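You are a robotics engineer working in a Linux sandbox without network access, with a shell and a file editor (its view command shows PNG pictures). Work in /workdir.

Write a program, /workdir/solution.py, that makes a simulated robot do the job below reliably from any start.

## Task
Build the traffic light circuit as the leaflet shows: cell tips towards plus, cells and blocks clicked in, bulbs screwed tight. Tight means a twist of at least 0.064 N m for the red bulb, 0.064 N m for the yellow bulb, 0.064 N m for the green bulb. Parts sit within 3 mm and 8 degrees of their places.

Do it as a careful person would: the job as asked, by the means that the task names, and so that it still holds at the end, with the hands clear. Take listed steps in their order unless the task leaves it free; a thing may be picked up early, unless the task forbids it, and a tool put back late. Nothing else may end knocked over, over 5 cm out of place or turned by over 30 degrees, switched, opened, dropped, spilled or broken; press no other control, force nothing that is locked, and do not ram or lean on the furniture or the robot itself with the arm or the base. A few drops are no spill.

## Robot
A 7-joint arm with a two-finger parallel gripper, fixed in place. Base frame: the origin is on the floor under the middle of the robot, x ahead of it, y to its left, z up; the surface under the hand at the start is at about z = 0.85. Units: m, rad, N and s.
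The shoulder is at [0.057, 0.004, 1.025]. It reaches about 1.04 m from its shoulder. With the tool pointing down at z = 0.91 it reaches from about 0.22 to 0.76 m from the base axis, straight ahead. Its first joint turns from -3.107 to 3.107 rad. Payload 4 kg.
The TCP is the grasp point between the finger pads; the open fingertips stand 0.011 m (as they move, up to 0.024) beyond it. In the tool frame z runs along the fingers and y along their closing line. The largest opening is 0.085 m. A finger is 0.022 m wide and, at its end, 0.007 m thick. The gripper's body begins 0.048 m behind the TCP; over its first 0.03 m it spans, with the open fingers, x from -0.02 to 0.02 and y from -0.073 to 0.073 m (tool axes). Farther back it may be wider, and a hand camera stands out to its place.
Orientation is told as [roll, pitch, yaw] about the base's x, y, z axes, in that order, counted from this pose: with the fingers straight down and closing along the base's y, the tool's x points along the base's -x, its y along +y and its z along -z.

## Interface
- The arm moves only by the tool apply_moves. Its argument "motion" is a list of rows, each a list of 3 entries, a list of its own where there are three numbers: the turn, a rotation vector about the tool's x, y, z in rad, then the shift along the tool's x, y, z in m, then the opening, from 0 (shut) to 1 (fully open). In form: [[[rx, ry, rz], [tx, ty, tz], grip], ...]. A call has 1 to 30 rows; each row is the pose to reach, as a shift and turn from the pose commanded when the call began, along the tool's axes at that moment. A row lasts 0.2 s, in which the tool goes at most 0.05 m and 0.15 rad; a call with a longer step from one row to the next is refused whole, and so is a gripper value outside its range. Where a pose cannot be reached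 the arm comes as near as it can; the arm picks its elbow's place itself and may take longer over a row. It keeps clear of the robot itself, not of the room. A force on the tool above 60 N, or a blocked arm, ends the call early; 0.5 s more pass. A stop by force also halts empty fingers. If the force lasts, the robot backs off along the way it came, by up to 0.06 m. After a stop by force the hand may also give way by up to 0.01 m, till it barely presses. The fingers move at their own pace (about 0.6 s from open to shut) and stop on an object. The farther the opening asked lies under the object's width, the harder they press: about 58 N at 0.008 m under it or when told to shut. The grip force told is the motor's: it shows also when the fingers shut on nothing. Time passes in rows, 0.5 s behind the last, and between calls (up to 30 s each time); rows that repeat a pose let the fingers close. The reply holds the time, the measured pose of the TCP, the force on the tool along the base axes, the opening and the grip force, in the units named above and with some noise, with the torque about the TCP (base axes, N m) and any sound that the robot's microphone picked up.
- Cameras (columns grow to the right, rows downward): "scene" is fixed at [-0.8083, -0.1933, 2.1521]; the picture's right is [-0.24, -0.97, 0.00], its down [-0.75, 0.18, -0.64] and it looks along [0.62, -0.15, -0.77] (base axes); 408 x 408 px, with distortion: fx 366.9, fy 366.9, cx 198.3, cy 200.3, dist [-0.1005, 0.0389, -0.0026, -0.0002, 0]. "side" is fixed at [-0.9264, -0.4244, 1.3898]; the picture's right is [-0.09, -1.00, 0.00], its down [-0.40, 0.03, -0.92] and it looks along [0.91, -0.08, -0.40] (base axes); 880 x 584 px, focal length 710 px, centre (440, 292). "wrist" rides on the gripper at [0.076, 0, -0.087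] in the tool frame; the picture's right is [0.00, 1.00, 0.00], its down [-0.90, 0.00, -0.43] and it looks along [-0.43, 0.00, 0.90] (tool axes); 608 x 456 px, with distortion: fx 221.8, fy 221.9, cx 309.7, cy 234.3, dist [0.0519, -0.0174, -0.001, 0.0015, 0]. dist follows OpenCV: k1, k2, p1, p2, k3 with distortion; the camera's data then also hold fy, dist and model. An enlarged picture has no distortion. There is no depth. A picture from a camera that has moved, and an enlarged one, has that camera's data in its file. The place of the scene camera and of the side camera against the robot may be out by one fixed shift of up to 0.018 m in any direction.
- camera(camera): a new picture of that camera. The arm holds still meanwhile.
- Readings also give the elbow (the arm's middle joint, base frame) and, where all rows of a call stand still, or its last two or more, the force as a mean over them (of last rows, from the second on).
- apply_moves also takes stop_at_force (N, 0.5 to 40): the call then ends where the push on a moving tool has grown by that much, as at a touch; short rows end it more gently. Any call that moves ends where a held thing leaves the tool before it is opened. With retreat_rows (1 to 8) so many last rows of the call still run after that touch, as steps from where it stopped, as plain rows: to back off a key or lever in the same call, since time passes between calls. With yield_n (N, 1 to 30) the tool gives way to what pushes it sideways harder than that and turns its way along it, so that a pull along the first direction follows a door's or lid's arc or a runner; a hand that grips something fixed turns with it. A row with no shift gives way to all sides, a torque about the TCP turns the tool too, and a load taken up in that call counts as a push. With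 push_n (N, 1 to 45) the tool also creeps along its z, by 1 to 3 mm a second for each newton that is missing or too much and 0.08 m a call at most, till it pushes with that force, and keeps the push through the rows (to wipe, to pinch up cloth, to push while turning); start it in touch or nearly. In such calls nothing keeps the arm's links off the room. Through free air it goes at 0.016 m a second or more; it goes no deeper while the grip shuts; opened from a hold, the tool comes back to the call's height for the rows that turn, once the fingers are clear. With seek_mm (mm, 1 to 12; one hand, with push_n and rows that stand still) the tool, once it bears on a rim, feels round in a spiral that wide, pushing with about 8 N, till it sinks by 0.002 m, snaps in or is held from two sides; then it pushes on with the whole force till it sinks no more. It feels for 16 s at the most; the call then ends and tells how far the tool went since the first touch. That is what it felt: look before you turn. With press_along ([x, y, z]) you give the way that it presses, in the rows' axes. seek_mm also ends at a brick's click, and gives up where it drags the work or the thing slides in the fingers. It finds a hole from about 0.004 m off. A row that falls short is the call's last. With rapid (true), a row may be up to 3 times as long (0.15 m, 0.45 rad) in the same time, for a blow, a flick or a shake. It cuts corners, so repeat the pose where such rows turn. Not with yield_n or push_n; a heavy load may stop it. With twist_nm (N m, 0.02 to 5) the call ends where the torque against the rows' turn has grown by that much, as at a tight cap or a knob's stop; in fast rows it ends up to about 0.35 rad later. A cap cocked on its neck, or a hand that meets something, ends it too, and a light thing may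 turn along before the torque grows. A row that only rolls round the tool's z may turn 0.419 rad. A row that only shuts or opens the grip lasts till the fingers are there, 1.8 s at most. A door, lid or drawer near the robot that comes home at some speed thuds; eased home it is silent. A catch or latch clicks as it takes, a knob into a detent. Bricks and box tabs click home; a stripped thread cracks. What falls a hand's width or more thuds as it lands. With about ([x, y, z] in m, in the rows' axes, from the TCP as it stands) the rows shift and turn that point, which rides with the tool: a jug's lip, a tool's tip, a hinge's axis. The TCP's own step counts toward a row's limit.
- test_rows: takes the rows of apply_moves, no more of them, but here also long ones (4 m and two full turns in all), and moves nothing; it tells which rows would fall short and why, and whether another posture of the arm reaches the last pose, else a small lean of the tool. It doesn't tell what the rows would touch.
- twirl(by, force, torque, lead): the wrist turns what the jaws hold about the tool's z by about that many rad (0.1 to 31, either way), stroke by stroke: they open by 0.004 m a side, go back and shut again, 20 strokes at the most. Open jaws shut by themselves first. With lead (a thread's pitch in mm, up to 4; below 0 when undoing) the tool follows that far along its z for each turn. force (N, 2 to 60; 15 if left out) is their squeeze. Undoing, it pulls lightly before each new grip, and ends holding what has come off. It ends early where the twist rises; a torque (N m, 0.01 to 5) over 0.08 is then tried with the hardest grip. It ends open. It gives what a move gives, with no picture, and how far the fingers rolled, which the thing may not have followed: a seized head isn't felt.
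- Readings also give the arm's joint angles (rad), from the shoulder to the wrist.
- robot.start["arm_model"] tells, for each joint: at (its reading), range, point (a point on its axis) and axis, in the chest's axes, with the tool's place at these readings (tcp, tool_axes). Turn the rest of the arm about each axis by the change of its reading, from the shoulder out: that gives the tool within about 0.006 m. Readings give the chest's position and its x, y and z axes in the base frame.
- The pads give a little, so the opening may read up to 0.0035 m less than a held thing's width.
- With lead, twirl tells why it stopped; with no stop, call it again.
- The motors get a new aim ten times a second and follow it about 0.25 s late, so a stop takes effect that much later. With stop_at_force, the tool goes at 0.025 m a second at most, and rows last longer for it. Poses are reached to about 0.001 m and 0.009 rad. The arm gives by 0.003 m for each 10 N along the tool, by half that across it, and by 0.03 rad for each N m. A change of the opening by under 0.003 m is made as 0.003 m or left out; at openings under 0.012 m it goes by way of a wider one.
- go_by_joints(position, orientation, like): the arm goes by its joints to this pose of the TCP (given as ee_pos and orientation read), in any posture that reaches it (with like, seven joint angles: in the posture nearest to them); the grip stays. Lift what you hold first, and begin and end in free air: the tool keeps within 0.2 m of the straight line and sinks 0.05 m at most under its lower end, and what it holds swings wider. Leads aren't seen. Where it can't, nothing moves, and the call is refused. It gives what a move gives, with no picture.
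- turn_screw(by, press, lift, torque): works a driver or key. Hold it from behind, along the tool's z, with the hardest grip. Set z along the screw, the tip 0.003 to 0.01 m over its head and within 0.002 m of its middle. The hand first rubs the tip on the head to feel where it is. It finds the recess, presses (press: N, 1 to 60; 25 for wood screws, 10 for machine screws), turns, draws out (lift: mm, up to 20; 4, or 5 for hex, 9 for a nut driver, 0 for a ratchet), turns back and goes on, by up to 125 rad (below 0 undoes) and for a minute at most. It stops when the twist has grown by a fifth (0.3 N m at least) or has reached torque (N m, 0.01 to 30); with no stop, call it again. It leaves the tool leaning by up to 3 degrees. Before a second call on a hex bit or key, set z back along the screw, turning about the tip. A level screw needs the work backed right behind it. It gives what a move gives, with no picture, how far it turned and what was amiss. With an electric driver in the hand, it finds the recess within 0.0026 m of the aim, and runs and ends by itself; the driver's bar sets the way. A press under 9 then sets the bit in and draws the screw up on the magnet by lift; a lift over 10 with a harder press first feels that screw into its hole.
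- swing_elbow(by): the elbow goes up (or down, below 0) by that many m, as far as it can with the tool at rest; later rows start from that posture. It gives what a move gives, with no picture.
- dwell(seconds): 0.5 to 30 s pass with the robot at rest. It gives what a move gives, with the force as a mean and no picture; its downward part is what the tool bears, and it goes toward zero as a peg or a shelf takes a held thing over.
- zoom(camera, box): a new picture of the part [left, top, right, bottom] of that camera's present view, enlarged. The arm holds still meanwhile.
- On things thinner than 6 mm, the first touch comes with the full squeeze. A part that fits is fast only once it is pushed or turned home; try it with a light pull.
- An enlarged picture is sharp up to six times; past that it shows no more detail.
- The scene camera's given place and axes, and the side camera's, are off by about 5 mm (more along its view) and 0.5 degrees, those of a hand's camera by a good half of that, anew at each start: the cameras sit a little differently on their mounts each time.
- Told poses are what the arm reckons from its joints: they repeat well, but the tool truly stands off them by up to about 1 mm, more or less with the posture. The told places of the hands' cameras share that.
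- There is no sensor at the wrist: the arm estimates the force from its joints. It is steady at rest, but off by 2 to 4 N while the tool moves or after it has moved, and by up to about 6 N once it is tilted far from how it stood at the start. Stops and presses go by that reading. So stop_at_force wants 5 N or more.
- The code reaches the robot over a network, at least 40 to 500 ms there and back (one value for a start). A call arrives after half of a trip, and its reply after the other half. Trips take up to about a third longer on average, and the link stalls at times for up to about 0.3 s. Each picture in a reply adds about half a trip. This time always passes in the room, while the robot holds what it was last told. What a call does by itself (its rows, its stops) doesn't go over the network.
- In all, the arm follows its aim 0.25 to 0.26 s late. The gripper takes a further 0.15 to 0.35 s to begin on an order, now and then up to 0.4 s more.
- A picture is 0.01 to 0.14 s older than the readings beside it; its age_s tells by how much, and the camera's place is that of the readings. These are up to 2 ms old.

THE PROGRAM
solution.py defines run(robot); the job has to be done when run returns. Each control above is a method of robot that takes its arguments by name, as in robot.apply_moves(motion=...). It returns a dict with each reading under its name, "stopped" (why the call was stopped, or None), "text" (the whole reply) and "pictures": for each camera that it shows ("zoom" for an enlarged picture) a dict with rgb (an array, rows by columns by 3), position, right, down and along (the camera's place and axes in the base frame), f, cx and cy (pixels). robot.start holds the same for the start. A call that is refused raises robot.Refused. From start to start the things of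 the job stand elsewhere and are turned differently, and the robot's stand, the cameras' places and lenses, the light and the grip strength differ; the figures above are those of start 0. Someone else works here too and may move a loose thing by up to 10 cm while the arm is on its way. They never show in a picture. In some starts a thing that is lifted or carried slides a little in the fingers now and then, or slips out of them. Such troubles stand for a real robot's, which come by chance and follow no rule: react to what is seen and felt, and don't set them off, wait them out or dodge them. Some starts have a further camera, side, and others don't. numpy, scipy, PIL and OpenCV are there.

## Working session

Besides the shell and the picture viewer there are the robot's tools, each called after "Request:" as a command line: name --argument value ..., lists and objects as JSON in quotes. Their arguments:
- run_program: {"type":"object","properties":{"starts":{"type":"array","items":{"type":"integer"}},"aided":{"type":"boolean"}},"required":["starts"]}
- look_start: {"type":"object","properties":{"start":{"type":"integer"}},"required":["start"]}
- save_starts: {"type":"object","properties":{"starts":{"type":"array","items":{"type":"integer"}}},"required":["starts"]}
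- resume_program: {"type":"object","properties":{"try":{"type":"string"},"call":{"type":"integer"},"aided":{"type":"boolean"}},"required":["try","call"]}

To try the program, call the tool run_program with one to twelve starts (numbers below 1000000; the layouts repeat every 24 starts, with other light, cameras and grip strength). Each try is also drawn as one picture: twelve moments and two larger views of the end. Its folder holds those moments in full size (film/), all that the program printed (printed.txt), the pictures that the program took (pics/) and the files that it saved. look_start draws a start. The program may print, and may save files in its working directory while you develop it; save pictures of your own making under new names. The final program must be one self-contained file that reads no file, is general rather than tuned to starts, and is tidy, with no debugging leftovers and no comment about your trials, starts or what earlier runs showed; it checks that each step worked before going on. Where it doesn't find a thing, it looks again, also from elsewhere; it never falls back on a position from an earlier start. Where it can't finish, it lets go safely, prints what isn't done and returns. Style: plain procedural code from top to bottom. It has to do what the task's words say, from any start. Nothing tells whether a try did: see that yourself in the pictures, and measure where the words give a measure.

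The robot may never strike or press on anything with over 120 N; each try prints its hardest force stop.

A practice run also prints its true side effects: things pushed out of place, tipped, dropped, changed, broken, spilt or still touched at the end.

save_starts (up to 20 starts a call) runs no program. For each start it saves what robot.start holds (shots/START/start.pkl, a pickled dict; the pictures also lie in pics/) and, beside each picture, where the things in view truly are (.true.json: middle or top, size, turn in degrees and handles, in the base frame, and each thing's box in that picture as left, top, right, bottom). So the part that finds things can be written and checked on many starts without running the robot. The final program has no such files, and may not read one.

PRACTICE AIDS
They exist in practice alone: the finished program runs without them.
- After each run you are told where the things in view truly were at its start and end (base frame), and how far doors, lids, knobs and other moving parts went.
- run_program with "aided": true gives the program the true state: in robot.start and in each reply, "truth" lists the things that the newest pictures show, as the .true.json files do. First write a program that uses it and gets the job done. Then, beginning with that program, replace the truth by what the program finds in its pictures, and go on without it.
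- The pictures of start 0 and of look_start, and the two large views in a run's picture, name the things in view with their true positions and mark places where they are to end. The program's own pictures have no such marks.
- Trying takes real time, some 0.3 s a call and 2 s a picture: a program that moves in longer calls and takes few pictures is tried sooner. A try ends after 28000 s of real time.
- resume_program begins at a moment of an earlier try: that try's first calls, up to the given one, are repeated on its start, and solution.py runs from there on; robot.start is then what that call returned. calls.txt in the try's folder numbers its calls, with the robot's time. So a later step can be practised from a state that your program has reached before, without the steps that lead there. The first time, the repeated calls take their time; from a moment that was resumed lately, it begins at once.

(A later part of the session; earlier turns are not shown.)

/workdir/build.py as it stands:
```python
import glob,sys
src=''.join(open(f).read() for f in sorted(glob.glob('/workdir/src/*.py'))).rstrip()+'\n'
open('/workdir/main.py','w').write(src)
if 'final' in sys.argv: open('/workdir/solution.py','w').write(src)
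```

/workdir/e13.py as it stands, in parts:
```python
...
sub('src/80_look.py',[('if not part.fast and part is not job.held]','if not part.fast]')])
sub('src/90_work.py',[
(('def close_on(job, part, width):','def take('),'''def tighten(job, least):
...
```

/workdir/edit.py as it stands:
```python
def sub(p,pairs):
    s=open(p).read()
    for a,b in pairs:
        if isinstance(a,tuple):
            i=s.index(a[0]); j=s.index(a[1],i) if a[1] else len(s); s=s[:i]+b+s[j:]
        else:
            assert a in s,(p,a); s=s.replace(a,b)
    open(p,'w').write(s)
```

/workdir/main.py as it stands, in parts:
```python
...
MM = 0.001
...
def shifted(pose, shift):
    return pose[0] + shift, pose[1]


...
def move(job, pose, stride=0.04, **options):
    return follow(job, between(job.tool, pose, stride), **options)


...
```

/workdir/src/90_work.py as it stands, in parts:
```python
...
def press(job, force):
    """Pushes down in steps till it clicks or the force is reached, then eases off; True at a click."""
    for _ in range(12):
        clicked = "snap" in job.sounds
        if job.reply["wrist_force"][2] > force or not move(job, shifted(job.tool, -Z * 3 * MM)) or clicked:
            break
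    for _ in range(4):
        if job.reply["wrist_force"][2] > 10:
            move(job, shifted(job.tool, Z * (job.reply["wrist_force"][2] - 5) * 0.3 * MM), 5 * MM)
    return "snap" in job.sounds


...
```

Request:
resume_program --try "033_start95" --call 331 --aided true

```text
start 95: the program ran to its end; ended at 569 s after 27 calls; force stops 0; side effects: lights board is still touched; picture: runs/034_start95/film.png
truly, at the start (base frame, m): circuit board middle [0.304, -0.304, 0.871], turned -135.0 degrees; round cell middle [0.094, -0.443, 0.881], turned 131.0 degrees; round cell middle [0.137, -0.26, 0.863], turned -20.0 degrees; fuse block middle [0.004, -0.527, 0.875], turned -135.0 degrees; red bulb holder middle [0.475, -0.276, 0.866], turned -134.0 degrees; yellow bulb holder middle [0.375, -0.175, 0.866], turned 47.0 degrees; green bulb holder middle [0.607, 0.044, 0.862], turned 73.0 degrees; red bulb middle [-0.089, -0.523, 0.864], turned 175.0 degrees; yellow bulb middle [0.233, -0.438, 0.864], turned -77.0 degrees; green bulb middle [0.085, -0.608, 0.877], turned -135.0 degrees; red button block middle [0.43, 0.009, 0.865], turned 125.0 degrees; yellow button block middle [0.646, -0.195, 0.862], turned 178.0 degrees; green button block middle [0.47, -0.06, 0.876], turned -135.0 degrees; plug block board middle [0.509, -0.099, 0.859], turned -135.0 degrees; board marker middle [0.463, -0.364, 0.859], turned 49.0 degrees
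truly, at the end (base frame, m): circuit board middle [0.304, -0.304, 0.871], turned -135.0 degrees; round cell middle [0.332, -0.373, 0.887], turned -135.0 degrees; round cell middle [0.373, -0.332, 0.887], turned -135.0 degrees; fuse block middle [0.236, -0.37, 0.878], turned -135.0 degrees; red bulb holder middle [0.363, -0.243, 0.882], turned 45.0 degrees; yellow bulb holder middle [0.321, -0.285, 0.883], turned 45.0 degrees; green bulb holder middle [0.607, 0.044, 0.862], turned 73.0 degrees; red bulb middle [-0.089, -0.523, 0.864], turned 175.0 degrees; yellow bulb middle [0.233, -0.438, 0.864], turned -77.0 degrees; green bulb middle [0.085, -0.608, 0.878], turned -135.0 degrees; red button block middle [0.43, 0.009, 0.865], turned 125.0 degrees; yellow button block middle [0.646, -0.195, 0.862], turned 178.0 degrees; green button block middle [0.47, -0.06, 0.876], turned -135.0 degrees; board marker middle [0.463, -0.364, 0.859], turned 49.0 degrees; plug block board middle [0.509, -0.099, 0.859], turned -135.0 degrees; big barcoded slide box middle [0.396, -0.552, 0.877], turned -131.0 degrees
[0.3291, -0.277, 0.9021] [-1.4, 1.1, -3.0] 0.04 [([321.0, -285.0, 889.0], 0)]
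0 [329.3, -277.1, 901.8] [-2.0, 2.0, 3.0] None None [([321.0, -285.0, 889.0], 0)]
1 [329.4, -277.4, 901.0] [-3.0, 3.0, 8.0] None None [([321.0, -285.0, 888.0], 0)]
2 [329.3, -277.4, 899.9] [-4.0, 4.0, 13.0] None None [([321.0, -285.0, 887.0], 1)]
3 [329.4, -277.1, 899.0] [-5.0, 6.0, 19.0] None None [([321.0, -285.0, 886.0], 1)]
4 [329.2, -277.3, 896.0] [-5.0, 6.0, 19.0] snap None [([321.0, -285.0, 883.0], 0)]
5 [329.1, -277.4, 896.0] [-6.0, 5.0, 27.0] None None [([321.0, -285.0, 883.0], 0)]
6 [329.0, -277.4, 896.0] [-5.0, 3.0, 26.0] None None [([321.0, -285.0, 883.0], 0)]
7 [329.0, -277.4, 896.0] [-7.0, 2.0, 31.0] None None [([321.0, -285.0, 883.0], 0)]
8 [329.0, -277.5, 896.0] [-13.0, 11.0, 53.0] None None [([321.0, -285.0, 883.0], 0)]
up [329.2, -277.3, 896.0] [-2.0, 1.0, 10.0] None [([321.0, -285.0, 883.0], 0)]
up [329.2, -277.3, 896.0] [-3.0, 2.0, 10.0] None [([321.0, -285.0, 883.0], 0)]
up [329.2, -277.3, 896.0] [-2.0, 3.0, 5.0] None [([321.0, -285.0, 883.0], 0)]
open [([321.0, -285.0, 883.0], 0)]
```

```bash
cd /workdir; cat > e14.py <<'E'
from edit import sub
sub('src/90_work.py',[
('''    """Pushes down in steps till it clicks or the force is reached, then eases off; True at a click."""
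''','''    """Pushes down in steps till the force is reached, or one step past a click, then eases off; True at a click."""
'''),
('''        if job.reply["wrist_force"][2] > force or not move(job, shifted(job.tool, -Z * 3 * MM)) or clicked:
''','''        enough = job.reply["wrist_force"][2] > (36 if clicked else force)
        if enough or not move(job, shifted(job.tool, -Z * 3 * MM)) or clicked:
'''),
])
E
python3 e14.py; python3 build.py; python3 build.py final; awk 'length>120' solution.py; wc solution.py; cp solution.py final_v2.py; cp -r src src_v5; sed -n 1,110p solution.py
```

```text
 1921 11914 92525 solution.py
"""Builds the traffic light circuit: cells, fuse, bulb holders, bulbs, button blocks.

Every part is found by fitting its shape to wrist camera pictures. Parts that lie on their
side are first stood up in the holes of a tray; all are then taken from above and put in.
Lengths are in metres. A pose is a pair (position, rotation matrix) in the base frame.
"""
from contextlib import suppress
from itertools import product
from types import SimpleNamespace as Record

import cv2
import numpy as np
from scipy import ndimage
from scipy.spatial.transform import Rotation

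MM = 0.001
DEG = np.pi / 180
X, Y, Z = np.eye(3)
ORIGIN = np.zeros(3), np.eye(3)


class Trouble(Exception):
    """A step did not work; the text says what was seen or felt."""


class Moved(Trouble):
    """The room may no longer be as it was surveyed."""


# ---------------------------------------------------------------- geometry

def turn(vector):
    return Rotation.from_rotvec(vector).as_matrix()


def turn_of(matrix):
    return Rotation.from_matrix(matrix).as_rotvec()


def length(vector):
    return np.linalg.norm(vector, axis=-1)


def unit(vector):
    return vector / np.maximum(length(vector), 1e-12)[..., None]


def place(pose, points):
    return np.asarray(points) @ pose[1].T + pose[0]


def chain(outer, inner):
    return outer[0] + (outer[1] @ inner[0][..., None])[..., 0], outer[1] @ inner[1]


def invert(pose):
    return -pose[1].T @ pose[0], pose[1].T


def stack(poses):
    return tuple(map(np.array, zip(*poses)))


def select(poses, index):
    return poses[0][index], poses[1][index]


def shifted(pose, shift):
    return pose[0] + shift, pose[1]


def apart(a, b):
    """Distance and angle between two poses."""
    return length(a[0] - b[0]), length(turn_of(a[1].T @ b[1]))


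def turn_onto(start, goal):
    """The least turn that takes one direction to another."""
    axis = np.cross(start, goal)
    return turn(unit(axis + 1e-9 * X) * np.arctan2(length(axis), start @ goal))


def level_pose(x, y, z, yaw):
    return np.array([x, y, z]), turn(Z * yaw)


def yaw_of(pose):
    return np.arctan2(pose[1][1, 0], pose[1][0, 0])


def grid(*axes):
    return np.stack(np.meshgrid(*axes, indexing="ij"), -1).reshape(-1, len(axes))


def box_corners(pose, low, high):
    return place(pose, grid(*zip(low, high)))


# ---------------------------------------------------------------- arm

DOWN = np.diag([-1.0, 1.0, -1.0])
FULL_GAP = 0.085


def read_arm(start):
    """Foot of the first axis, height of the shoulder, lengths of upper arm, forearm and hand, joint limits."""
    model = start["arm_model"]
    chest = np.array(start["chest position"]), np.array(start["chest axes"]).T
    points = place(chest, [*model["point"], model["tcp"]])
    return Record(foot=points[0] * [1, 1, 0], height=points[1][2], links=length(np.diff(points[1::2], axis=0)),
```

Request:
run_program --starts '[200,201,202,203,204,205]' --aided false

```text
start 200: the program ran to its end; ended at 1893 s after 914 calls; force stops 0; side effects: none; picture: runs/035_start200/film.png
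truly, at the start (base frame, m): circuit board middle [0.377, -0.426, 0.871], turned -133.0 degrees; round cell middle [0.177, -0.778, 0.881], turned 10.0 degrees; round cell middle [0.365, -0.597, 0.863], turned -40.0 degrees; fuse block middle [0.132, -0.497, 0.862], turned 125.0 degrees; red bulb holder middle [0.64, -0.372, 0.865], turned -53.0 degrees; yellow bulb holder middle [0.564, -0.072, 0.866], turned 135.0 degrees; green bulb holder middle [0.675, -0.223, 0.879], turned -135.0 degrees; red bulb middle [0.269, -0.752, 0.864], turned 136.0 degrees; yellow bulb middle [0.269, -0.636, 0.877], turned -135.0 degrees; green bulb middle [0.269, -0.541, 0.864], turned -63.0 degrees; red button block middle [0.498, -0.132, 0.865], turned 163.0 degrees; yellow button block middle [0.726, -0.135, 0.862], turned 45.0 degrees; green button block middle [0.541, -0.202, 0.876], turned -135.0 degrees; plug block board middle [0.58, -0.241, 0.859], turned -135.0 degrees; board marker middle [0.534, -0.506, 0.859], turned 49.0 degrees
truly, at the end (base frame, m): circuit board middle [0.377, -0.427, 0.871], turned -133.0 degrees; round cell middle [0.447, -0.452, 0.887], turned -133.0 degrees; round cell middle [0.407, -0.495, 0.887], turned -133.0 degrees; fuse block middle [0.311, -0.495, 0.878], turned 47.0 degrees; red bulb holder middle [0.434, -0.364, 0.883], turned 47.0 degrees; yellow bulb holder middle [0.393, -0.407, 0.882], turned -133.0 degrees; green bulb holder middle [0.352, -0.451, 0.882], turned -133.0 degrees; red bulb middle [0.434, -0.364, 0.916], turned 150.0 degrees; yellow bulb middle [0.393, -0.407, 0.915], turned 111.0 degrees; green bulb middle [0.352, -0.451, 0.915], turned -4.0 degrees; red button block middle [0.393, -0.325, 0.88], turned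 -133.0 degrees; yellow button block middle [0.352, -0.369, 0.88], turned -133.0 degrees; green button block middle [0.311, -0.413, 0.88], turned -133.0 degrees; plug block board middle [0.579, -0.241, 0.859], turned -135.0 degrees; board marker middle [0.534, -0.506, 0.859], turned 49.0 degrees
red bulb: it no longer lies as it did
green bulb: it has slid far in the fingers
green bulb: it does not go onto its place on the tray
green bulb: it does not go onto its place on the tray
green bulb: it does not go onto its place on the tray
The circuit is built.

start 201: the program ran to its end; ended at 1290 s after 725 calls; force stops 0; side effects: none; picture: runs/035_start201/film.png
truly, at the start (base frame, m): circuit board middle [0.36, -0.277, 0.871], turned -131.0 degrees; round cell middle [0.234, -0.346, 0.863], turned 143.0 degrees; round cell middle [0.056, -0.561, 0.881], turned -46.0 degrees; fuse block middle [0.074, -0.527, 0.875], turned -135.0 degrees; red bulb holder middle [0.633, -0.151, 0.879], turned -134.0 degrees; yellow bulb holder middle [0.577, -0.209, 0.879], turned -134.0 degrees; green bulb holder middle [0.689, -0.094, 0.879], turned -134.0 degrees; red bulb middle [0.241, -0.645, 0.864], turned 125.0 degrees; yellow bulb middle [0.414, -0.472, 0.864], turned -75.0 degrees; green bulb middle [0.307, -0.558, 0.862], turned 53.0 degrees; red button block middle [0.499, -0.132, 0.876], turned -134.0 degrees; yellow button block middle [0.502, 0.008, 0.862], turned 133.0 degrees; green button block middle [0.555, -0.074, 0.876], turned -134.0 degrees; bulb board middle [0.17, -0.509, 0.862], turned -135.0 degrees; board marker middle [0.534, -0.364, 0.859], turned 49.0 degrees; big barcoded slide box middle [0.467, -0.552, 0.877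], turned -131.0 degrees
truly, at the end (base frame, m): circuit board middle [0.36, -0.278, 0.871], turned -131.0 degrees; round cell middle [0.393, -0.344, 0.887], turned -131.0 degrees; round cell middle [0.43, -0.3, 0.887], turned -130.0 degrees; fuse block middle [0.297, -0.348, 0.878], turned 49.0 degrees; red bulb holder middle [0.414, -0.212, 0.882], turned -131.0 degrees; yellow bulb holder middle [0.375, -0.257, 0.882], turned -131.0 degrees; green bulb holder middle [0.336, -0.303, 0.882], turned -131.0 degrees; red bulb middle [0.414, -0.212, 0.915], turned -73.0 degrees; yellow bulb middle [0.375, -0.258, 0.915], turned 60.0 degrees; green bulb middle [0.336, -0.303, 0.915], turned -101.0 degrees; red button block middle [0.372, -0.175, 0.88], turned -131.0 degrees; yellow button block middle [0.332, -0.221, 0.88], turned -131.0 degrees; green button block middle [0.293, -0.266, 0.88], turned -131.0 degrees; bulb board middle [0.173, -0.509, 0.862], turned -136.0 degrees
The circuit is built.

start 202: the program ran to its end; ended at 1511 s after 807 calls; force stops 0; side effects: none; picture: runs/035_start202/film.png
truly, at the start (base frame, m): circuit board middle [0.413, -0.042, 0.871], turned -84.0 degrees; round cell middle [0.319, -0.222, 0.881], turned -131.0 degrees; round cell middle [0.501, -0.341, 0.881], turned -178.0 degrees; fuse block middle [0.375, -0.42, 0.875], turned -90.0 degrees; red bulb holder middle [0.573, 0.324, 0.862], turned -172.0 degrees; yellow bulb holder middle [0.485, 0.16, 0.879], turned -90.0 degrees; green bulb holder middle [0.659, 0.189, 0.862], turned 177.0 degrees; red bulb middle [0.574, -0.215, 0.864], turned 74.0 degrees; yellow bulb middle [0.49, -0.26, 0.877], turned -90.0 degrees; green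 bulb middle [0.49, -0.42, 0.877], turned -90.0 degrees; red button block middle [0.302, 0.368, 0.865], turned 171.0 degrees; yellow button block middle [0.375, 0.32, 0.876], turned -90.0 degrees; green button block middle [0.457, 0.434, 0.862], turned 93.0 degrees; board marker middle [0.585, 0.02, 0.859], turned 94.0 degrees; plug block board middle [0.43, 0.24, 0.859], turned -90.0 degrees
truly, at the end (base frame, m): circuit board middle [0.414, -0.042, 0.871], turned -84.0 degrees; round cell middle [0.479, -0.006, 0.887], turned -84.0 degrees; round cell middle [0.484, -0.064, 0.887], turned -84.0 degrees; fuse block middle [0.421, -0.137, 0.878], turned 96.0 degrees; red bulb holder middle [0.404, 0.043, 0.882], turned 96.0 degrees; yellow bulb holder middle [0.41, -0.017, 0.882], turned -84.0 degrees; green bulb holder middle [0.416, -0.077, 0.882], turned -84.0 degrees; red bulb middle [0.404, 0.043, 0.915], turned 120.0 degrees; yellow bulb middle [0.41, -0.017, 0.915], turned 170.0 degrees; green bulb middle [0.416, -0.077, 0.915], turned -84.0 degrees; red button block middle [0.348, 0.037, 0.88], turned -84.0 degrees; yellow button block middle [0.354, -0.023, 0.88], turned -84.0 degrees; green button block middle [0.359, -0.082, 0.88], turned -85.0 degrees; board marker middle [0.585, 0.02, 0.859], turned 94.0 degrees; big barcoded slide box middle [0.67, -0.16, 0.877], turned -86.0 degrees; bulb board middle [0.43, -0.338, 0.862], turned -91.0 degrees
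blue fuse block: it is not where it was looked for
The circuit is built.

start 203: the program ran to its end; ended at 1651 s after 853 calls; force stops 0; side effects: none; picture: runs/035_start203/film.png
truly, at the start (base frame, m): circuit board middle [0.474, -0.309, 0.871], turned -137.0 degrees; round cell middle [0.257, -0.644, 0.881], turned -176.0 degrees; round cell middle [0.343, -0.627, 0.881], turned 62.0 degrees; fuse block middle [0.18, -0.562, 0.875], turned -135.0 degrees; red bulb holder middle [0.725, -0.173, 0.879], turned -135.0 degrees; yellow bulb holder middle [0.731, -0.442, 0.862], turned -39.0 degrees; green bulb holder middle [0.781, -0.117, 0.879], turned -135.0 degrees; red bulb middle [0.494, -0.539, 0.864], turned 107.0 degrees; yellow bulb middle [0.372, -0.425, 0.862], turned 120.0 degrees; green bulb middle [0.141, -0.488, 0.864], turned 10.0 degrees; red button block middle [0.59, -0.152, 0.876], turned -135.0 degrees; yellow button block middle [0.686, 0.067, 0.862], turned -115.0 degrees; green button block middle [0.647, -0.096, 0.876], turned -135.0 degrees; plug block board middle [0.686, -0.134, 0.859], turned -135.0 degrees
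truly, at the end (base frame, m): circuit board middle [0.469, -0.311, 0.871], turned -137.0 degrees; round cell middle [0.494, -0.38, 0.887], turned -137.0 degrees; round cell middle [0.537, -0.341, 0.887], turned -136.0 degrees; fuse block middle [0.398, -0.375, 0.878], turned -136.0 degrees; red bulb holder middle [0.529, -0.251, 0.882], turned -137.0 degrees; yellow bulb holder middle [0.486, -0.292, 0.882], turned 43.0 degrees; green bulb holder middle [0.442, -0.334, 0.882], turned -137.0 degrees; red bulb middle [0.529, -0.251, 0.915], turned 49.0 degrees; yellow bulb middle [0.485, -0.292, 0.915], turned -176.0 degrees; green bulb middle [0.442, -0.333, 0.915], turned 38.0 degrees; red button block middle [0.491, -0.211, 0.88], turned -137.0 degrees; yellow button block middle [0.447, -0.252, 0.88], turned -136.0 degrees; green button block middle [0.404, -0.293, 0.88], turned -137.0 degrees; bulb board middle [0.276, -0.544, 0.862], turned -135.0 degrees; board marker middle [0.64, -0.4, 0.859], turned 49.0 degrees; big barcoded slide box middle [0.573, -0.587, 0.877], turned -131.0 degrees
red holder: it does not go onto its place on the circuit board
red holder: it is not where it was looked for
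The circuit is built.

start 204: the program ran to its end; ended at 1583 s after 791 calls; force stops 0; side effects: none; picture: runs/035_start204/film.png
truly, at the start (base frame, m): circuit board middle [0.361, -0.279, 0.871], turned -140.0 degrees; round cell middle [0.342, -0.499, 0.881], turned -1.0 degrees; round cell middle [0.119, -0.604, 0.881], turned -80.0 degrees; fuse block middle [0.302, -0.577, 0.862], turned -46.0 degrees; red bulb holder middle [0.607, -0.284, 0.862], turned -36.0 degrees; yellow bulb holder middle [0.562, -0.195, 0.879], turned -135.0 degrees; green bulb holder middle [0.675, -0.081, 0.879], turned -135.0 degrees; red bulb middle [0.02, -0.465, 0.864], turned 124.0 degrees; yellow bulb middle [0.269, -0.495, 0.877], turned -135.0 degrees; green bulb middle [0.058, -0.433, 0.864], turned 26.0 degrees; red button block middle [0.447, -0.037, 0.864], turned 95.0 degrees; yellow button block middle [0.598, -0.004, 0.876], turned -135.0 degrees; green button block middle [0.511, 0.018, 0.865], turned 141.0 degrees; bulb board middle [0.17, -0.509, 0.862], turned -135.0 degrees
truly, at the end (base frame, m): circuit board middle [0.361, -0.28, 0.871], turned -140.0 degrees; round cell middle [0.428, -0.313, 0.887], turned -140.0 degrees; round cell middle [0.383, -0.35, 0.887], turned -139.0 degrees; fuse block middle [0.288, -0.34, 0.878], turned -140.0 degrees; red bulb holder middle [0.425, -0.223, 0.883], turned -140.0 degrees; yellow bulb holder middle [0.379, -0.262, 0.882], turned -140.0 degrees; green bulb holder middle [0.334, -0.301, 0.882], turned 40.0 degrees; red bulb middle [0.425, -0.223, 0.915], turned 102.0 degrees; yellow bulb middle [0.379, -0.262, 0.915], turned 123.0 degrees; green bulb middle [0.334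, -0.301, 0.915], turned 172.0 degrees; red button block middle [0.388, -0.18, 0.88], turned -139.0 degrees; yellow button block middle [0.343, -0.219, 0.88], turned 40.0 degrees; green button block middle [0.297, -0.258, 0.88], turned -140.0 degrees; bulb board middle [0.17, -0.509, 0.862], turned -135.0 degrees
The circuit is built.

start 205: the program ran to its end; ended at 1476 s after 890 calls; force stops 0; side effects: none; picture: runs/035_start205/film.png
truly, at the start (base frame, m): circuit board middle [0.364, -0.289, 0.871], turned -137.0 degrees; round cell middle [0.315, -0.608, 0.863], turned -145.0 degrees; round cell middle [0.023, -0.476, 0.875], turned -39.0 degrees; fuse block middle [0.074, -0.527, 0.875], turned -135.0 degrees; red bulb holder middle [0.394, -0.12, 0.866], turned 35.0 degrees; yellow bulb holder middle [0.714, -0.305, 0.862], turned -77.0 degrees; green bulb holder middle [0.829, -0.026, 0.862], turned 177.0 degrees; red bulb middle [0.349, -0.512, 0.864], turned 97.0 degrees; yellow bulb middle [0.102, -0.377, 0.864], turned 151.0 degrees; green bulb middle [0.156, -0.608, 0.877], turned -135.0 degrees; red button block middle [0.607, -0.298, 0.862], turned -56.0 degrees; yellow button block middle [0.598, -0.004, 0.876], turned -135.0 degrees; green button block middle [0.708, 0.005, 0.862], turned 104.0 degrees; bulb board middle [0.17, -0.509, 0.862], turned -135.0 degrees; board marker middle [0.534, -0.364, 0.859], turned 49.0 degrees; big barcoded slide box middle [0.467, -0.552, 0.877], turned -131.0 degrees
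truly, at the end (base frame, m): circuit board middle [0.364, -0.289, 0.871], turned -137.0 degrees; round cell middle [0.389, -0.359, 0.887], turned -137.0 degrees; round cell middle [0.432, -0.32, 0.887], turned -137.0 degrees; fuse block middle [0.293, -0.353, 0.878], turned 43.0 degrees; red bulb holder middle [0.425, -0.23, 0.882], turned 43.0 degrees; yellow bulb holder middle [0.381, -0.271, 0.882], turned -137.0 degrees; green bulb holder middle [0.337, -0.312, 0.882], turned -137.0 degrees; red bulb middle [0.425, -0.23, 0.915], turned 54.0 degrees; yellow bulb middle [0.381, -0.271, 0.915], turned 93.0 degrees; green bulb middle [0.337, -0.312, 0.915], turned -179.0 degrees; red button block middle [0.387, -0.189, 0.88], turned 43.0 degrees; yellow button block middle [0.343, -0.23, 0.88], turned 43.0 degrees; green button block middle [0.299, -0.271, 0.88], turned -137.0 degrees; bulb board middle [0.169, -0.507, 0.862], turned -136.0 degrees; board marker middle [0.532, -0.366, 0.859], turned 49.0 degrees; big barcoded slide box middle [0.467, -0.552, 0.877], turned -131.0 degrees
round cell: it no longer lies as it did
round cell: it is not where it was looked for
red button block: the fingers met something on the way down
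The circuit is built.
```

View /workdir/runs/035_start203/film.png

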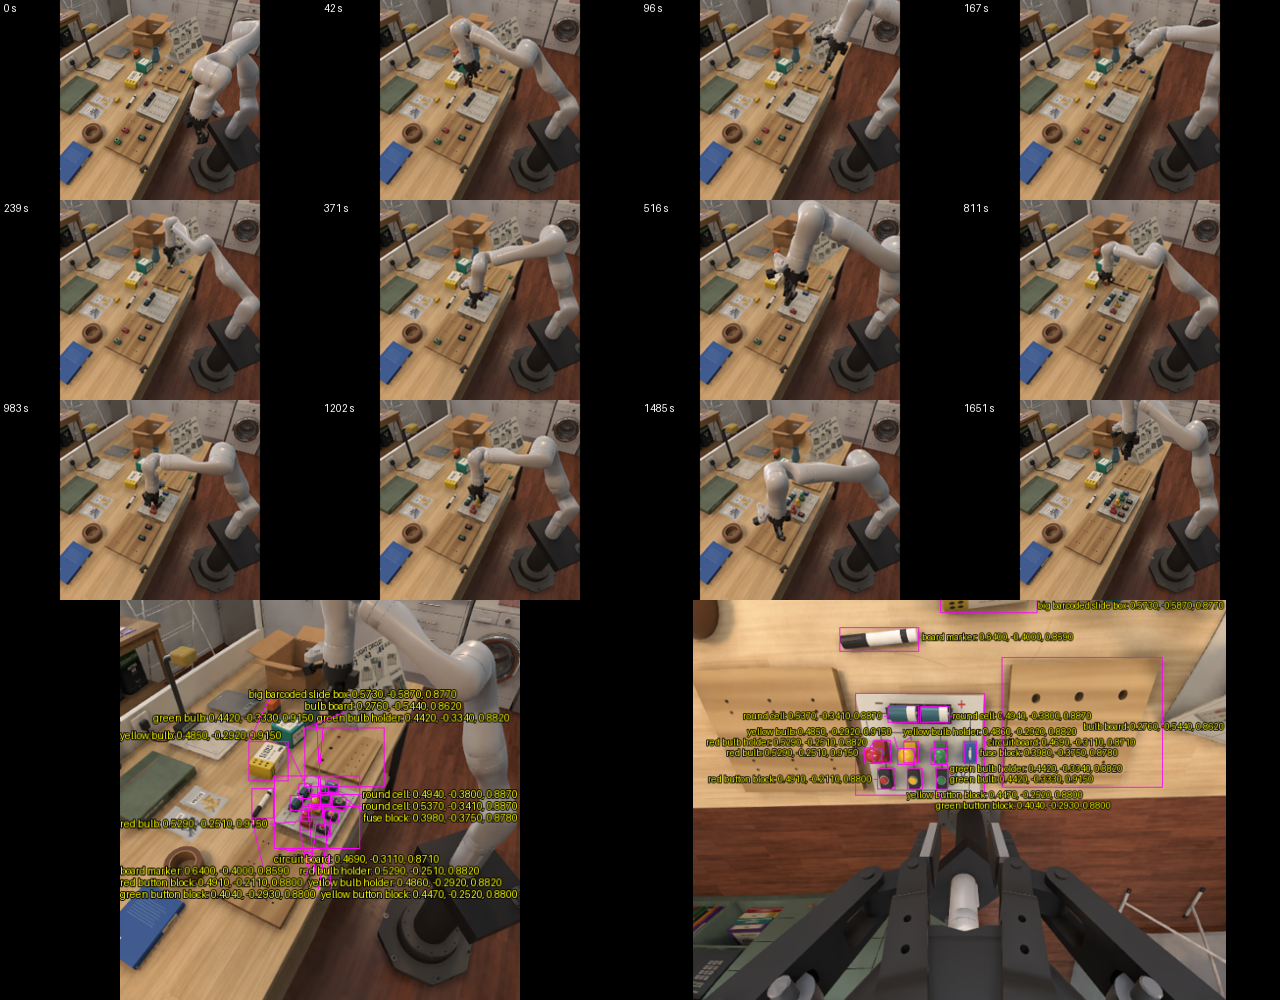

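Request:
run_program --starts '[206,207,208,209,210,211]' --aided false

```text
start 206: the program ran to its end; ended at 1268 s after 723 calls; force stops 0; side effects: none; picture: runs/036_start206/film.png
truly, at the start (base frame, m): circuit board middle [0.493, -0.112, 0.871], turned -95.0 degrees; round cell middle [0.61, -0.483, 0.874], turned -1.0 degrees; round cell middle [0.56, -0.379, 0.881], turned 146.0 degrees; fuse block middle [0.425, -0.47, 0.875], turned -90.0 degrees; red bulb holder middle [0.659, 0.137, 0.862], turned 12.0 degrees; yellow bulb holder middle [0.535, 0.11, 0.879], turned -90.0 degrees; green bulb holder middle [0.535, 0.27, 0.879], turned -90.0 degrees; red bulb middle [0.635, -0.319, 0.864], turned -135.0 degrees; yellow bulb middle [0.54, -0.31, 0.877], turned -90.0 degrees; green bulb middle [0.54, -0.47, 0.877], turned -90.0 degrees; red button block middle [0.425, 0.11, 0.876], turned -90.0 degrees; yellow button block middle [0.498, 0.351, 0.862], turned 57.0 degrees; green button block middle [0.387, 0.041, 0.865], turned -114.0 degrees; bulb board middle [0.48, -0.39, 0.862], turned -90.0 degrees; big barcoded slide box middle [0.72, -0.21, 0.877], turned -86.0 degrees; board marker middle [0.635, -0.03, 0.859], turned 94.0 degrees
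truly, at the end (base frame, m): circuit board middle [0.493, -0.113, 0.871], turned -95.0 degrees; round cell middle [0.564, -0.09, 0.887], turned -95.0 degrees; round cell middle [0.558, -0.148, 0.887], turned -95.0 degrees; fuse block middle [0.483, -0.207, 0.878], turned -95.0 degrees; red bulb holder middle [0.499, -0.028, 0.882], turned -95.0 degrees; yellow bulb holder middle [0.494, -0.088, 0.882], turned -95.0 degrees; green bulb holder middle [0.488, -0.147, 0.882], turned -95.0 degrees; red bulb middle [0.499, -0.028, 0.915], turned -53.0 degrees; yellow bulb middle [0.494, -0.088, 0.915], turned 160.0 degrees; green bulb middle [0.489, -0.147, 0.915], turned 17.0 degrees; red button block middle [0.443, -0.023, 0.88], turned -95.0 degrees; yellow button block middle [0.438, -0.083, 0.88], turned -95.0 degrees; green button block middle [0.432, -0.142, 0.88], turned -95.0 degrees; board marker middle [0.635, -0.03, 0.859], turned 94.0 degrees; plug block board middle [0.48, 0.191, 0.859], turned -90.0 degrees
The circuit is built.

start 207: the program ran to its end; ended at 1418 s after 831 calls; force stops 0; side effects: none; picture: runs/036_start207/film.png
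truly, at the start (base frame, m): circuit board middle [0.285, -0.354, 0.871], turned -142.0 degrees; round cell middle [0.103, -0.512, 0.881], turned 134.0 degrees; round cell middle [0.134, -0.666, 0.881], turned 53.0 degrees; fuse block middle [0.003, -0.598, 0.875], turned -135.0 degrees; red bulb holder middle [0.546, -0.201, 0.879], turned -145.0 degrees; yellow bulb holder middle [0.48, -0.247, 0.879], turned -145.0 degrees; green bulb holder middle [0.668, -0.25, 0.871], turned -2.0 degrees; red bulb middle [0.006, -0.469, 0.864], turned 164.0 degrees; yellow bulb middle [0.198, -0.566, 0.877], turned -135.0 degrees; green bulb middle [0.166, -0.725, 0.864], turned -35.0 degrees; red button block middle [0.463, -0.004, 0.862], turned -68.0 degrees; yellow button block middle [0.548, -0.065, 0.876], turned -145.0 degrees; green button block middle [0.483, -0.111, 0.876], turned -145.0 degrees; board marker middle [0.463, -0.435, 0.859], turned 49.0 degrees
truly, at the end (base frame, m): circuit board middle [0.285, -0.354, 0.871], turned -142.0 degrees; round cell middle [0.304, -0.426, 0.887], turned -143.0 degrees; round cell middle [0.35, -0.39, 0.887], turned -142.0 degrees; fuse block middle [0.209, -0.41, 0.878], turned 37.0 degrees; red bulb holder middle [0.351, -0.301, 0.882], turned -142.0 degrees; yellow bulb holder middle [0.304, -0.337, 0.882], turned -142.0 degrees; green bulb holder middle [0.256, -0.374, 0.882], turned -142.0 degrees; red bulb middle [0.351, -0.3, 0.915], turned 70.0 degrees; yellow bulb middle [0.304, -0.338, 0.915], turned 127.0 degrees; green bulb middle [0.257, -0.374, 0.915], turned 111.0 degrees; red button block middle [0.317, -0.256, 0.88], turned 37.0 degrees; yellow button block middle [0.27, -0.293, 0.88], turned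 37.0 degrees; green button block middle [0.222, -0.329, 0.88], turned 38.0 degrees; bulb board middle [0.098, -0.58, 0.862], turned -135.0 degrees; board marker middle [0.463, -0.435, 0.859], turned 49.0 degrees; big barcoded slide box middle [0.396, -0.622, 0.877], turned -131.0 degrees
blue fuse block: it is not where it was looked for
green holder: it no longer lies as it did
green holder: it no longer lies as it did
The circuit is built.

start 208: the program ran to its end; ended at 1349 s after 817 calls; force stops 0; side effects: none; picture: runs/036_start208/film.png
truly, at the start (base frame, m): circuit board middle [0.445, -0.375, 0.871], turned -135.0 degrees; round cell middle [0.305, -0.787, 0.863], turned -153.0 degrees; round cell middle [0.197, -0.48, 0.881], turned 55.0 degrees; fuse block middle [0.145, -0.598, 0.875], turned -135.0 degrees; red bulb holder middle [0.807, -0.2, 0.865], turned -45.0 degrees; yellow bulb holder middle [0.577, -0.306, 0.866], turned -135.0 degrees; green bulb holder middle [0.746, -0.152, 0.879], turned -135.0 degrees; red bulb middle [0.283, -0.622, 0.877], turned -135.0 degrees; yellow bulb middle [0.306, -0.44, 0.864], turned 163.0 degrees; green bulb middle [0.384, -0.617, 0.864], turned 29.0 degrees; red button block middle [0.555, -0.188, 0.876], turned -135.0 degrees; yellow button block middle [0.668, -0.074, 0.876], turned -135.0 degrees; green button block middle [0.514, -0.119, 0.865], turned 120.0 degrees
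truly, at the end (base frame, m): circuit board middle [0.445, -0.375, 0.871], turned -135.0 degrees; round cell middle [0.473, -0.444, 0.887], turned -135.0 degrees; round cell middle [0.514, -0.403, 0.887], turned -135.0 degrees; fuse block middle [0.377, -0.441, 0.878], turned -135.0 degrees; red bulb holder middle [0.504, -0.314, 0.882], turned -135.0 degrees; yellow bulb holder middle [0.462, -0.356, 0.882], turned 45.0 degrees; green bulb holder middle [0.419, -0.399, 0.883], turned -135.0 degrees; red bulb middle [0.504, -0.314, 0.915], turned -142.0 degrees; yellow bulb middle [0.462, -0.356, 0.915], turned -54.0 degrees; green bulb middle [0.419, -0.399, 0.915], turned -34.0 degrees; red button block middle [0.464, -0.274, 0.88], turned -135.0 degrees; yellow button block middle [0.422, -0.317, 0.88], turned 45.0 degrees; green button block middle [0.379, -0.359, 0.88], turned -135.0 degrees; bulb board middle [0.24, -0.58, 0.862], turned -135.0 degrees; board marker middle [0.604, -0.435, 0.859], turned 49.0 degrees; big barcoded slide box middle [0.537, -0.622, 0.877], turned -131.0 degrees
round cell: it did not come up with the fingers
round cell: the arm did not get there: stopped in row 1: the held thing left the tool; the commanded pose is now the measured one
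round cell: it did not come up with the fingers
yellow button block: the arm did not get there: stopped in row 3: the held thing left the tool; the commanded pose is now the measured one
The circuit is built.

start 209: the program ran to its end; ended at 1187 s after 697 calls; force stops 0; side effects: none; picture: runs/036_start209/film.png
truly, at the start (base frame, m): circuit board middle [0.434, -0.275, 0.871], turned -142.0 degrees; round cell middle [0.323, -0.409, 0.881], turned -98.0 degrees; round cell middle [0.288, -0.489, 0.881], turned -133.0 degrees; fuse block middle [0.145, -0.527, 0.875], turned -135.0 degrees; red bulb holder middle [0.689, -0.138, 0.879], turned -135.0 degrees; yellow bulb holder middle [0.508, -0.056, 0.866], turned 135.0 degrees; green bulb holder middle [0.583, 0.016, 0.866], turned 135.0 degrees; red bulb middle [0.208, -0.35, 0.864], turned 68.0 degrees; yellow bulb middle [0.339, -0.495, 0.877], turned -135.0 degrees; green bulb middle [0.301, -0.652, 0.864], turned 50.0 degrees; red button block middle [0.555, -0.117, 0.876], turned -135.0 degrees; yellow button block middle [0.668, -0.004, 0.876], turned -135.0 degrees; green button block middle [0.672, 0.099, 0.862], turned 123.0 degrees; board marker middle [0.604, -0.364, 0.859], turned 49.0 degrees; bulb board middle [0.24, -0.509, 0.862], turned -135.0 degrees; big barcoded slide box middle [0.537, -0.552, 0.877], turned -131.0 degrees
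truly, at the end (base frame, m): circuit board middle [0.434, -0.276, 0.871], turned -142.0 degrees; round cell middle [0.499, -0.311, 0.887], turned -142.0 degrees; round cell middle [0.453, -0.347, 0.887], turned -142.0 degrees; fuse block middle [0.358, -0.333, 0.878], turned -142.0 degrees; red bulb holder middle [0.5, -0.222, 0.882], turned -142.0 degrees; yellow bulb holder middle [0.453, -0.259, 0.882], turned -142.0 degrees; green bulb holder middle [0.406, -0.296, 0.882], turned 38.0 degrees; red bulb middle [0.5, -0.222, 0.915], turned -119.0 degrees; yellow bulb middle [0.453, -0.259, 0.915], turned 171.0 degrees; green bulb middle [0.406, -0.296, 0.915], turned -62.0 degrees; red button block middle [0.465, -0.178, 0.88], turned -142.0 degrees; yellow button block middle [0.418, -0.215, 0.88], turned -142.0 degrees; green button block middle [0.371, -0.252, 0.88], turned -142.0 degrees; plug block board middle [0.65, -0.1, 0.859], turned -135.0 degrees
The circuit is built.

start 210: the program ran to its end; ended at 1804 s after 929 calls; force stops 0; side effects: none; picture: runs/036_start210/film.png
truly, at the start (base frame, m): circuit board middle [0.343, -0.284, 0.871], turned -138.0 degrees; round cell middle [0.124, -0.502, 0.881], turned -16.0 degrees; round cell middle [0.184, -0.429, 0.881], turned 132.0 degrees; fuse block middle [0.039, -0.491, 0.875], turned -135.0 degrees; red bulb holder middle [0.583, -0.103, 0.879], turned -135.0 degrees; yellow bulb holder middle [0.527, -0.159, 0.879], turned -135.0 degrees; green bulb holder middle [0.767, -0.054, 0.862], turned -57.0 degrees; red bulb middle [0.251, -0.557, 0.864], turned 107.0 degrees; yellow bulb middle [0.063, -0.348, 0.864], turned -164.0 degrees; green bulb middle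 [0.12, -0.573, 0.877], turned -135.0 degrees; red button block middle [0.357, -0.085, 0.862], turned 133.0 degrees; yellow button block middle [0.64, 0.05, 0.865], turned 28.0 degrees; green button block middle [0.479, -0.215, 0.862], turned 73.0 degrees; plug block board middle [0.544, -0.064, 0.859], turned -135.0 degrees; board marker middle [0.498, -0.329, 0.859], turned 49.0 degrees; parcel tape roll middle [0.771, -0.149, 0.874], turned 45.0 degrees
truly, at the end (base frame, m): circuit board middle [0.343, -0.284, 0.871], turned -138.0 degrees; round cell middle [0.41, -0.316, 0.887], turned -138.0 degrees; round cell middle [0.367, -0.354, 0.888], turned -138.0 degrees; fuse block middle [0.271, -0.347, 0.878], turned -138.0 degrees; red bulb holder middle [0.405, -0.226, 0.882], turned -138.0 degrees; yellow bulb holder middle [0.361, -0.266, 0.882], turned -138.0 degrees; green bulb holder middle [0.316, -0.307, 0.883], turned 42.0 degrees; red bulb middle [0.405, -0.226, 0.915], turned -76.0 degrees; yellow bulb middle [0.361, -0.266, 0.915], turned 159.0 degrees; green bulb middle [0.316, -0.306, 0.915], turned 125.0 degrees; red button block middle [0.368, -0.184, 0.88], turned -138.0 degrees; yellow button block middle [0.323, -0.225, 0.88], turned -138.0 degrees; green button block middle [0.278, -0.265, 0.88], turned 42.0 degrees; bulb board middle [0.133, -0.471, 0.862], turned -134.0 degrees
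green holder: it no longer lies as it did
green holder: it is not where it was looked for
red bulb: it no longer lies as it did
The circuit is built.

start 211: the program ran to its end; ended at 1201 s after 687 calls; force stops 0; side effects: none; picture: runs/036_start211/film.png
truly, at the start (base frame, m): circuit board middle [0.389, -0.369, 0.871], turned -142.0 degrees; round cell middle [0.239, -0.526, 0.881], turned 25.0 degrees; round cell middle [0.02, -0.557, 0.881], turned 129.0 degrees; fuse block middle [0.072, -0.591, 0.875], turned -138.0 degrees; red bulb holder middle [0.615, 0.001, 0.866], turned 45.0 degrees; yellow bulb holder middle [0.562, -0.265, 0.879], turned -135.0 degrees; green bulb holder middle [0.746, 0.01, 0.862], turned -101.0 degrees; red bulb middle [0.209, -0.622, 0.877], turned -138.0 degrees; yellow bulb middle [0.268, -0.568, 0.877], turned -138.0 degrees; green bulb middle [0.15, -0.676, 0.877], turned -138.0 degrees; red button block middle [0.656, -0.277, 0.865], turned -45.0 degrees; yellow button block middle [0.768, -0.104, 0.862], turned 46.0 degrees; green button block middle [0.541, -0.131, 0.876], turned -135.0 degrees; plug block board middle [0.58, -0.17, 0.859], turned -135.0 degrees
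truly, at the end (base frame, m): circuit board middle [0.389, -0.369, 0.871], turned -142.0 degrees; round cell middle [0.453, -0.405, 0.887], turned -142.0 degrees; round cell middle [0.408, -0.441, 0.887], turned -142.0 degrees; fuse block middle [0.312, -0.426, 0.878], turned 38.0 degrees; red bulb holder middle [0.455, -0.316, 0.882], turned -142.0 degrees; yellow bulb holder middle [0.407, -0.353, 0.882], turned -142.0 degrees; green bulb holder middle [0.36, -0.389, 0.882], turned -142.0 degrees; red bulb middle [0.455, -0.316, 0.915], turned -88.0 degrees; yellow bulb middle [0.408, -0.353, 0.915], turned 12.0 degrees; green bulb middle [0.36, -0.39, 0.915], turned 39.0 degrees; red button block middle [0.42, -0.271, 0.88], turned -142.0 degrees; yellow button block middle [0.373, -0.308, 0.88], turned -142.0 degrees; green button block middle [0.325, -0.345, 0.88], turned -142.0 degrees; board marker middle [0.534, -0.435, 0.859], turned 49.0 degrees; bulb board middle [0.169, -0.578, 0.862], turned -138.0 degrees; big barcoded slide box middle [0.467, -0.622, 0.877], turned -131.0 degrees
The circuit is built.
```

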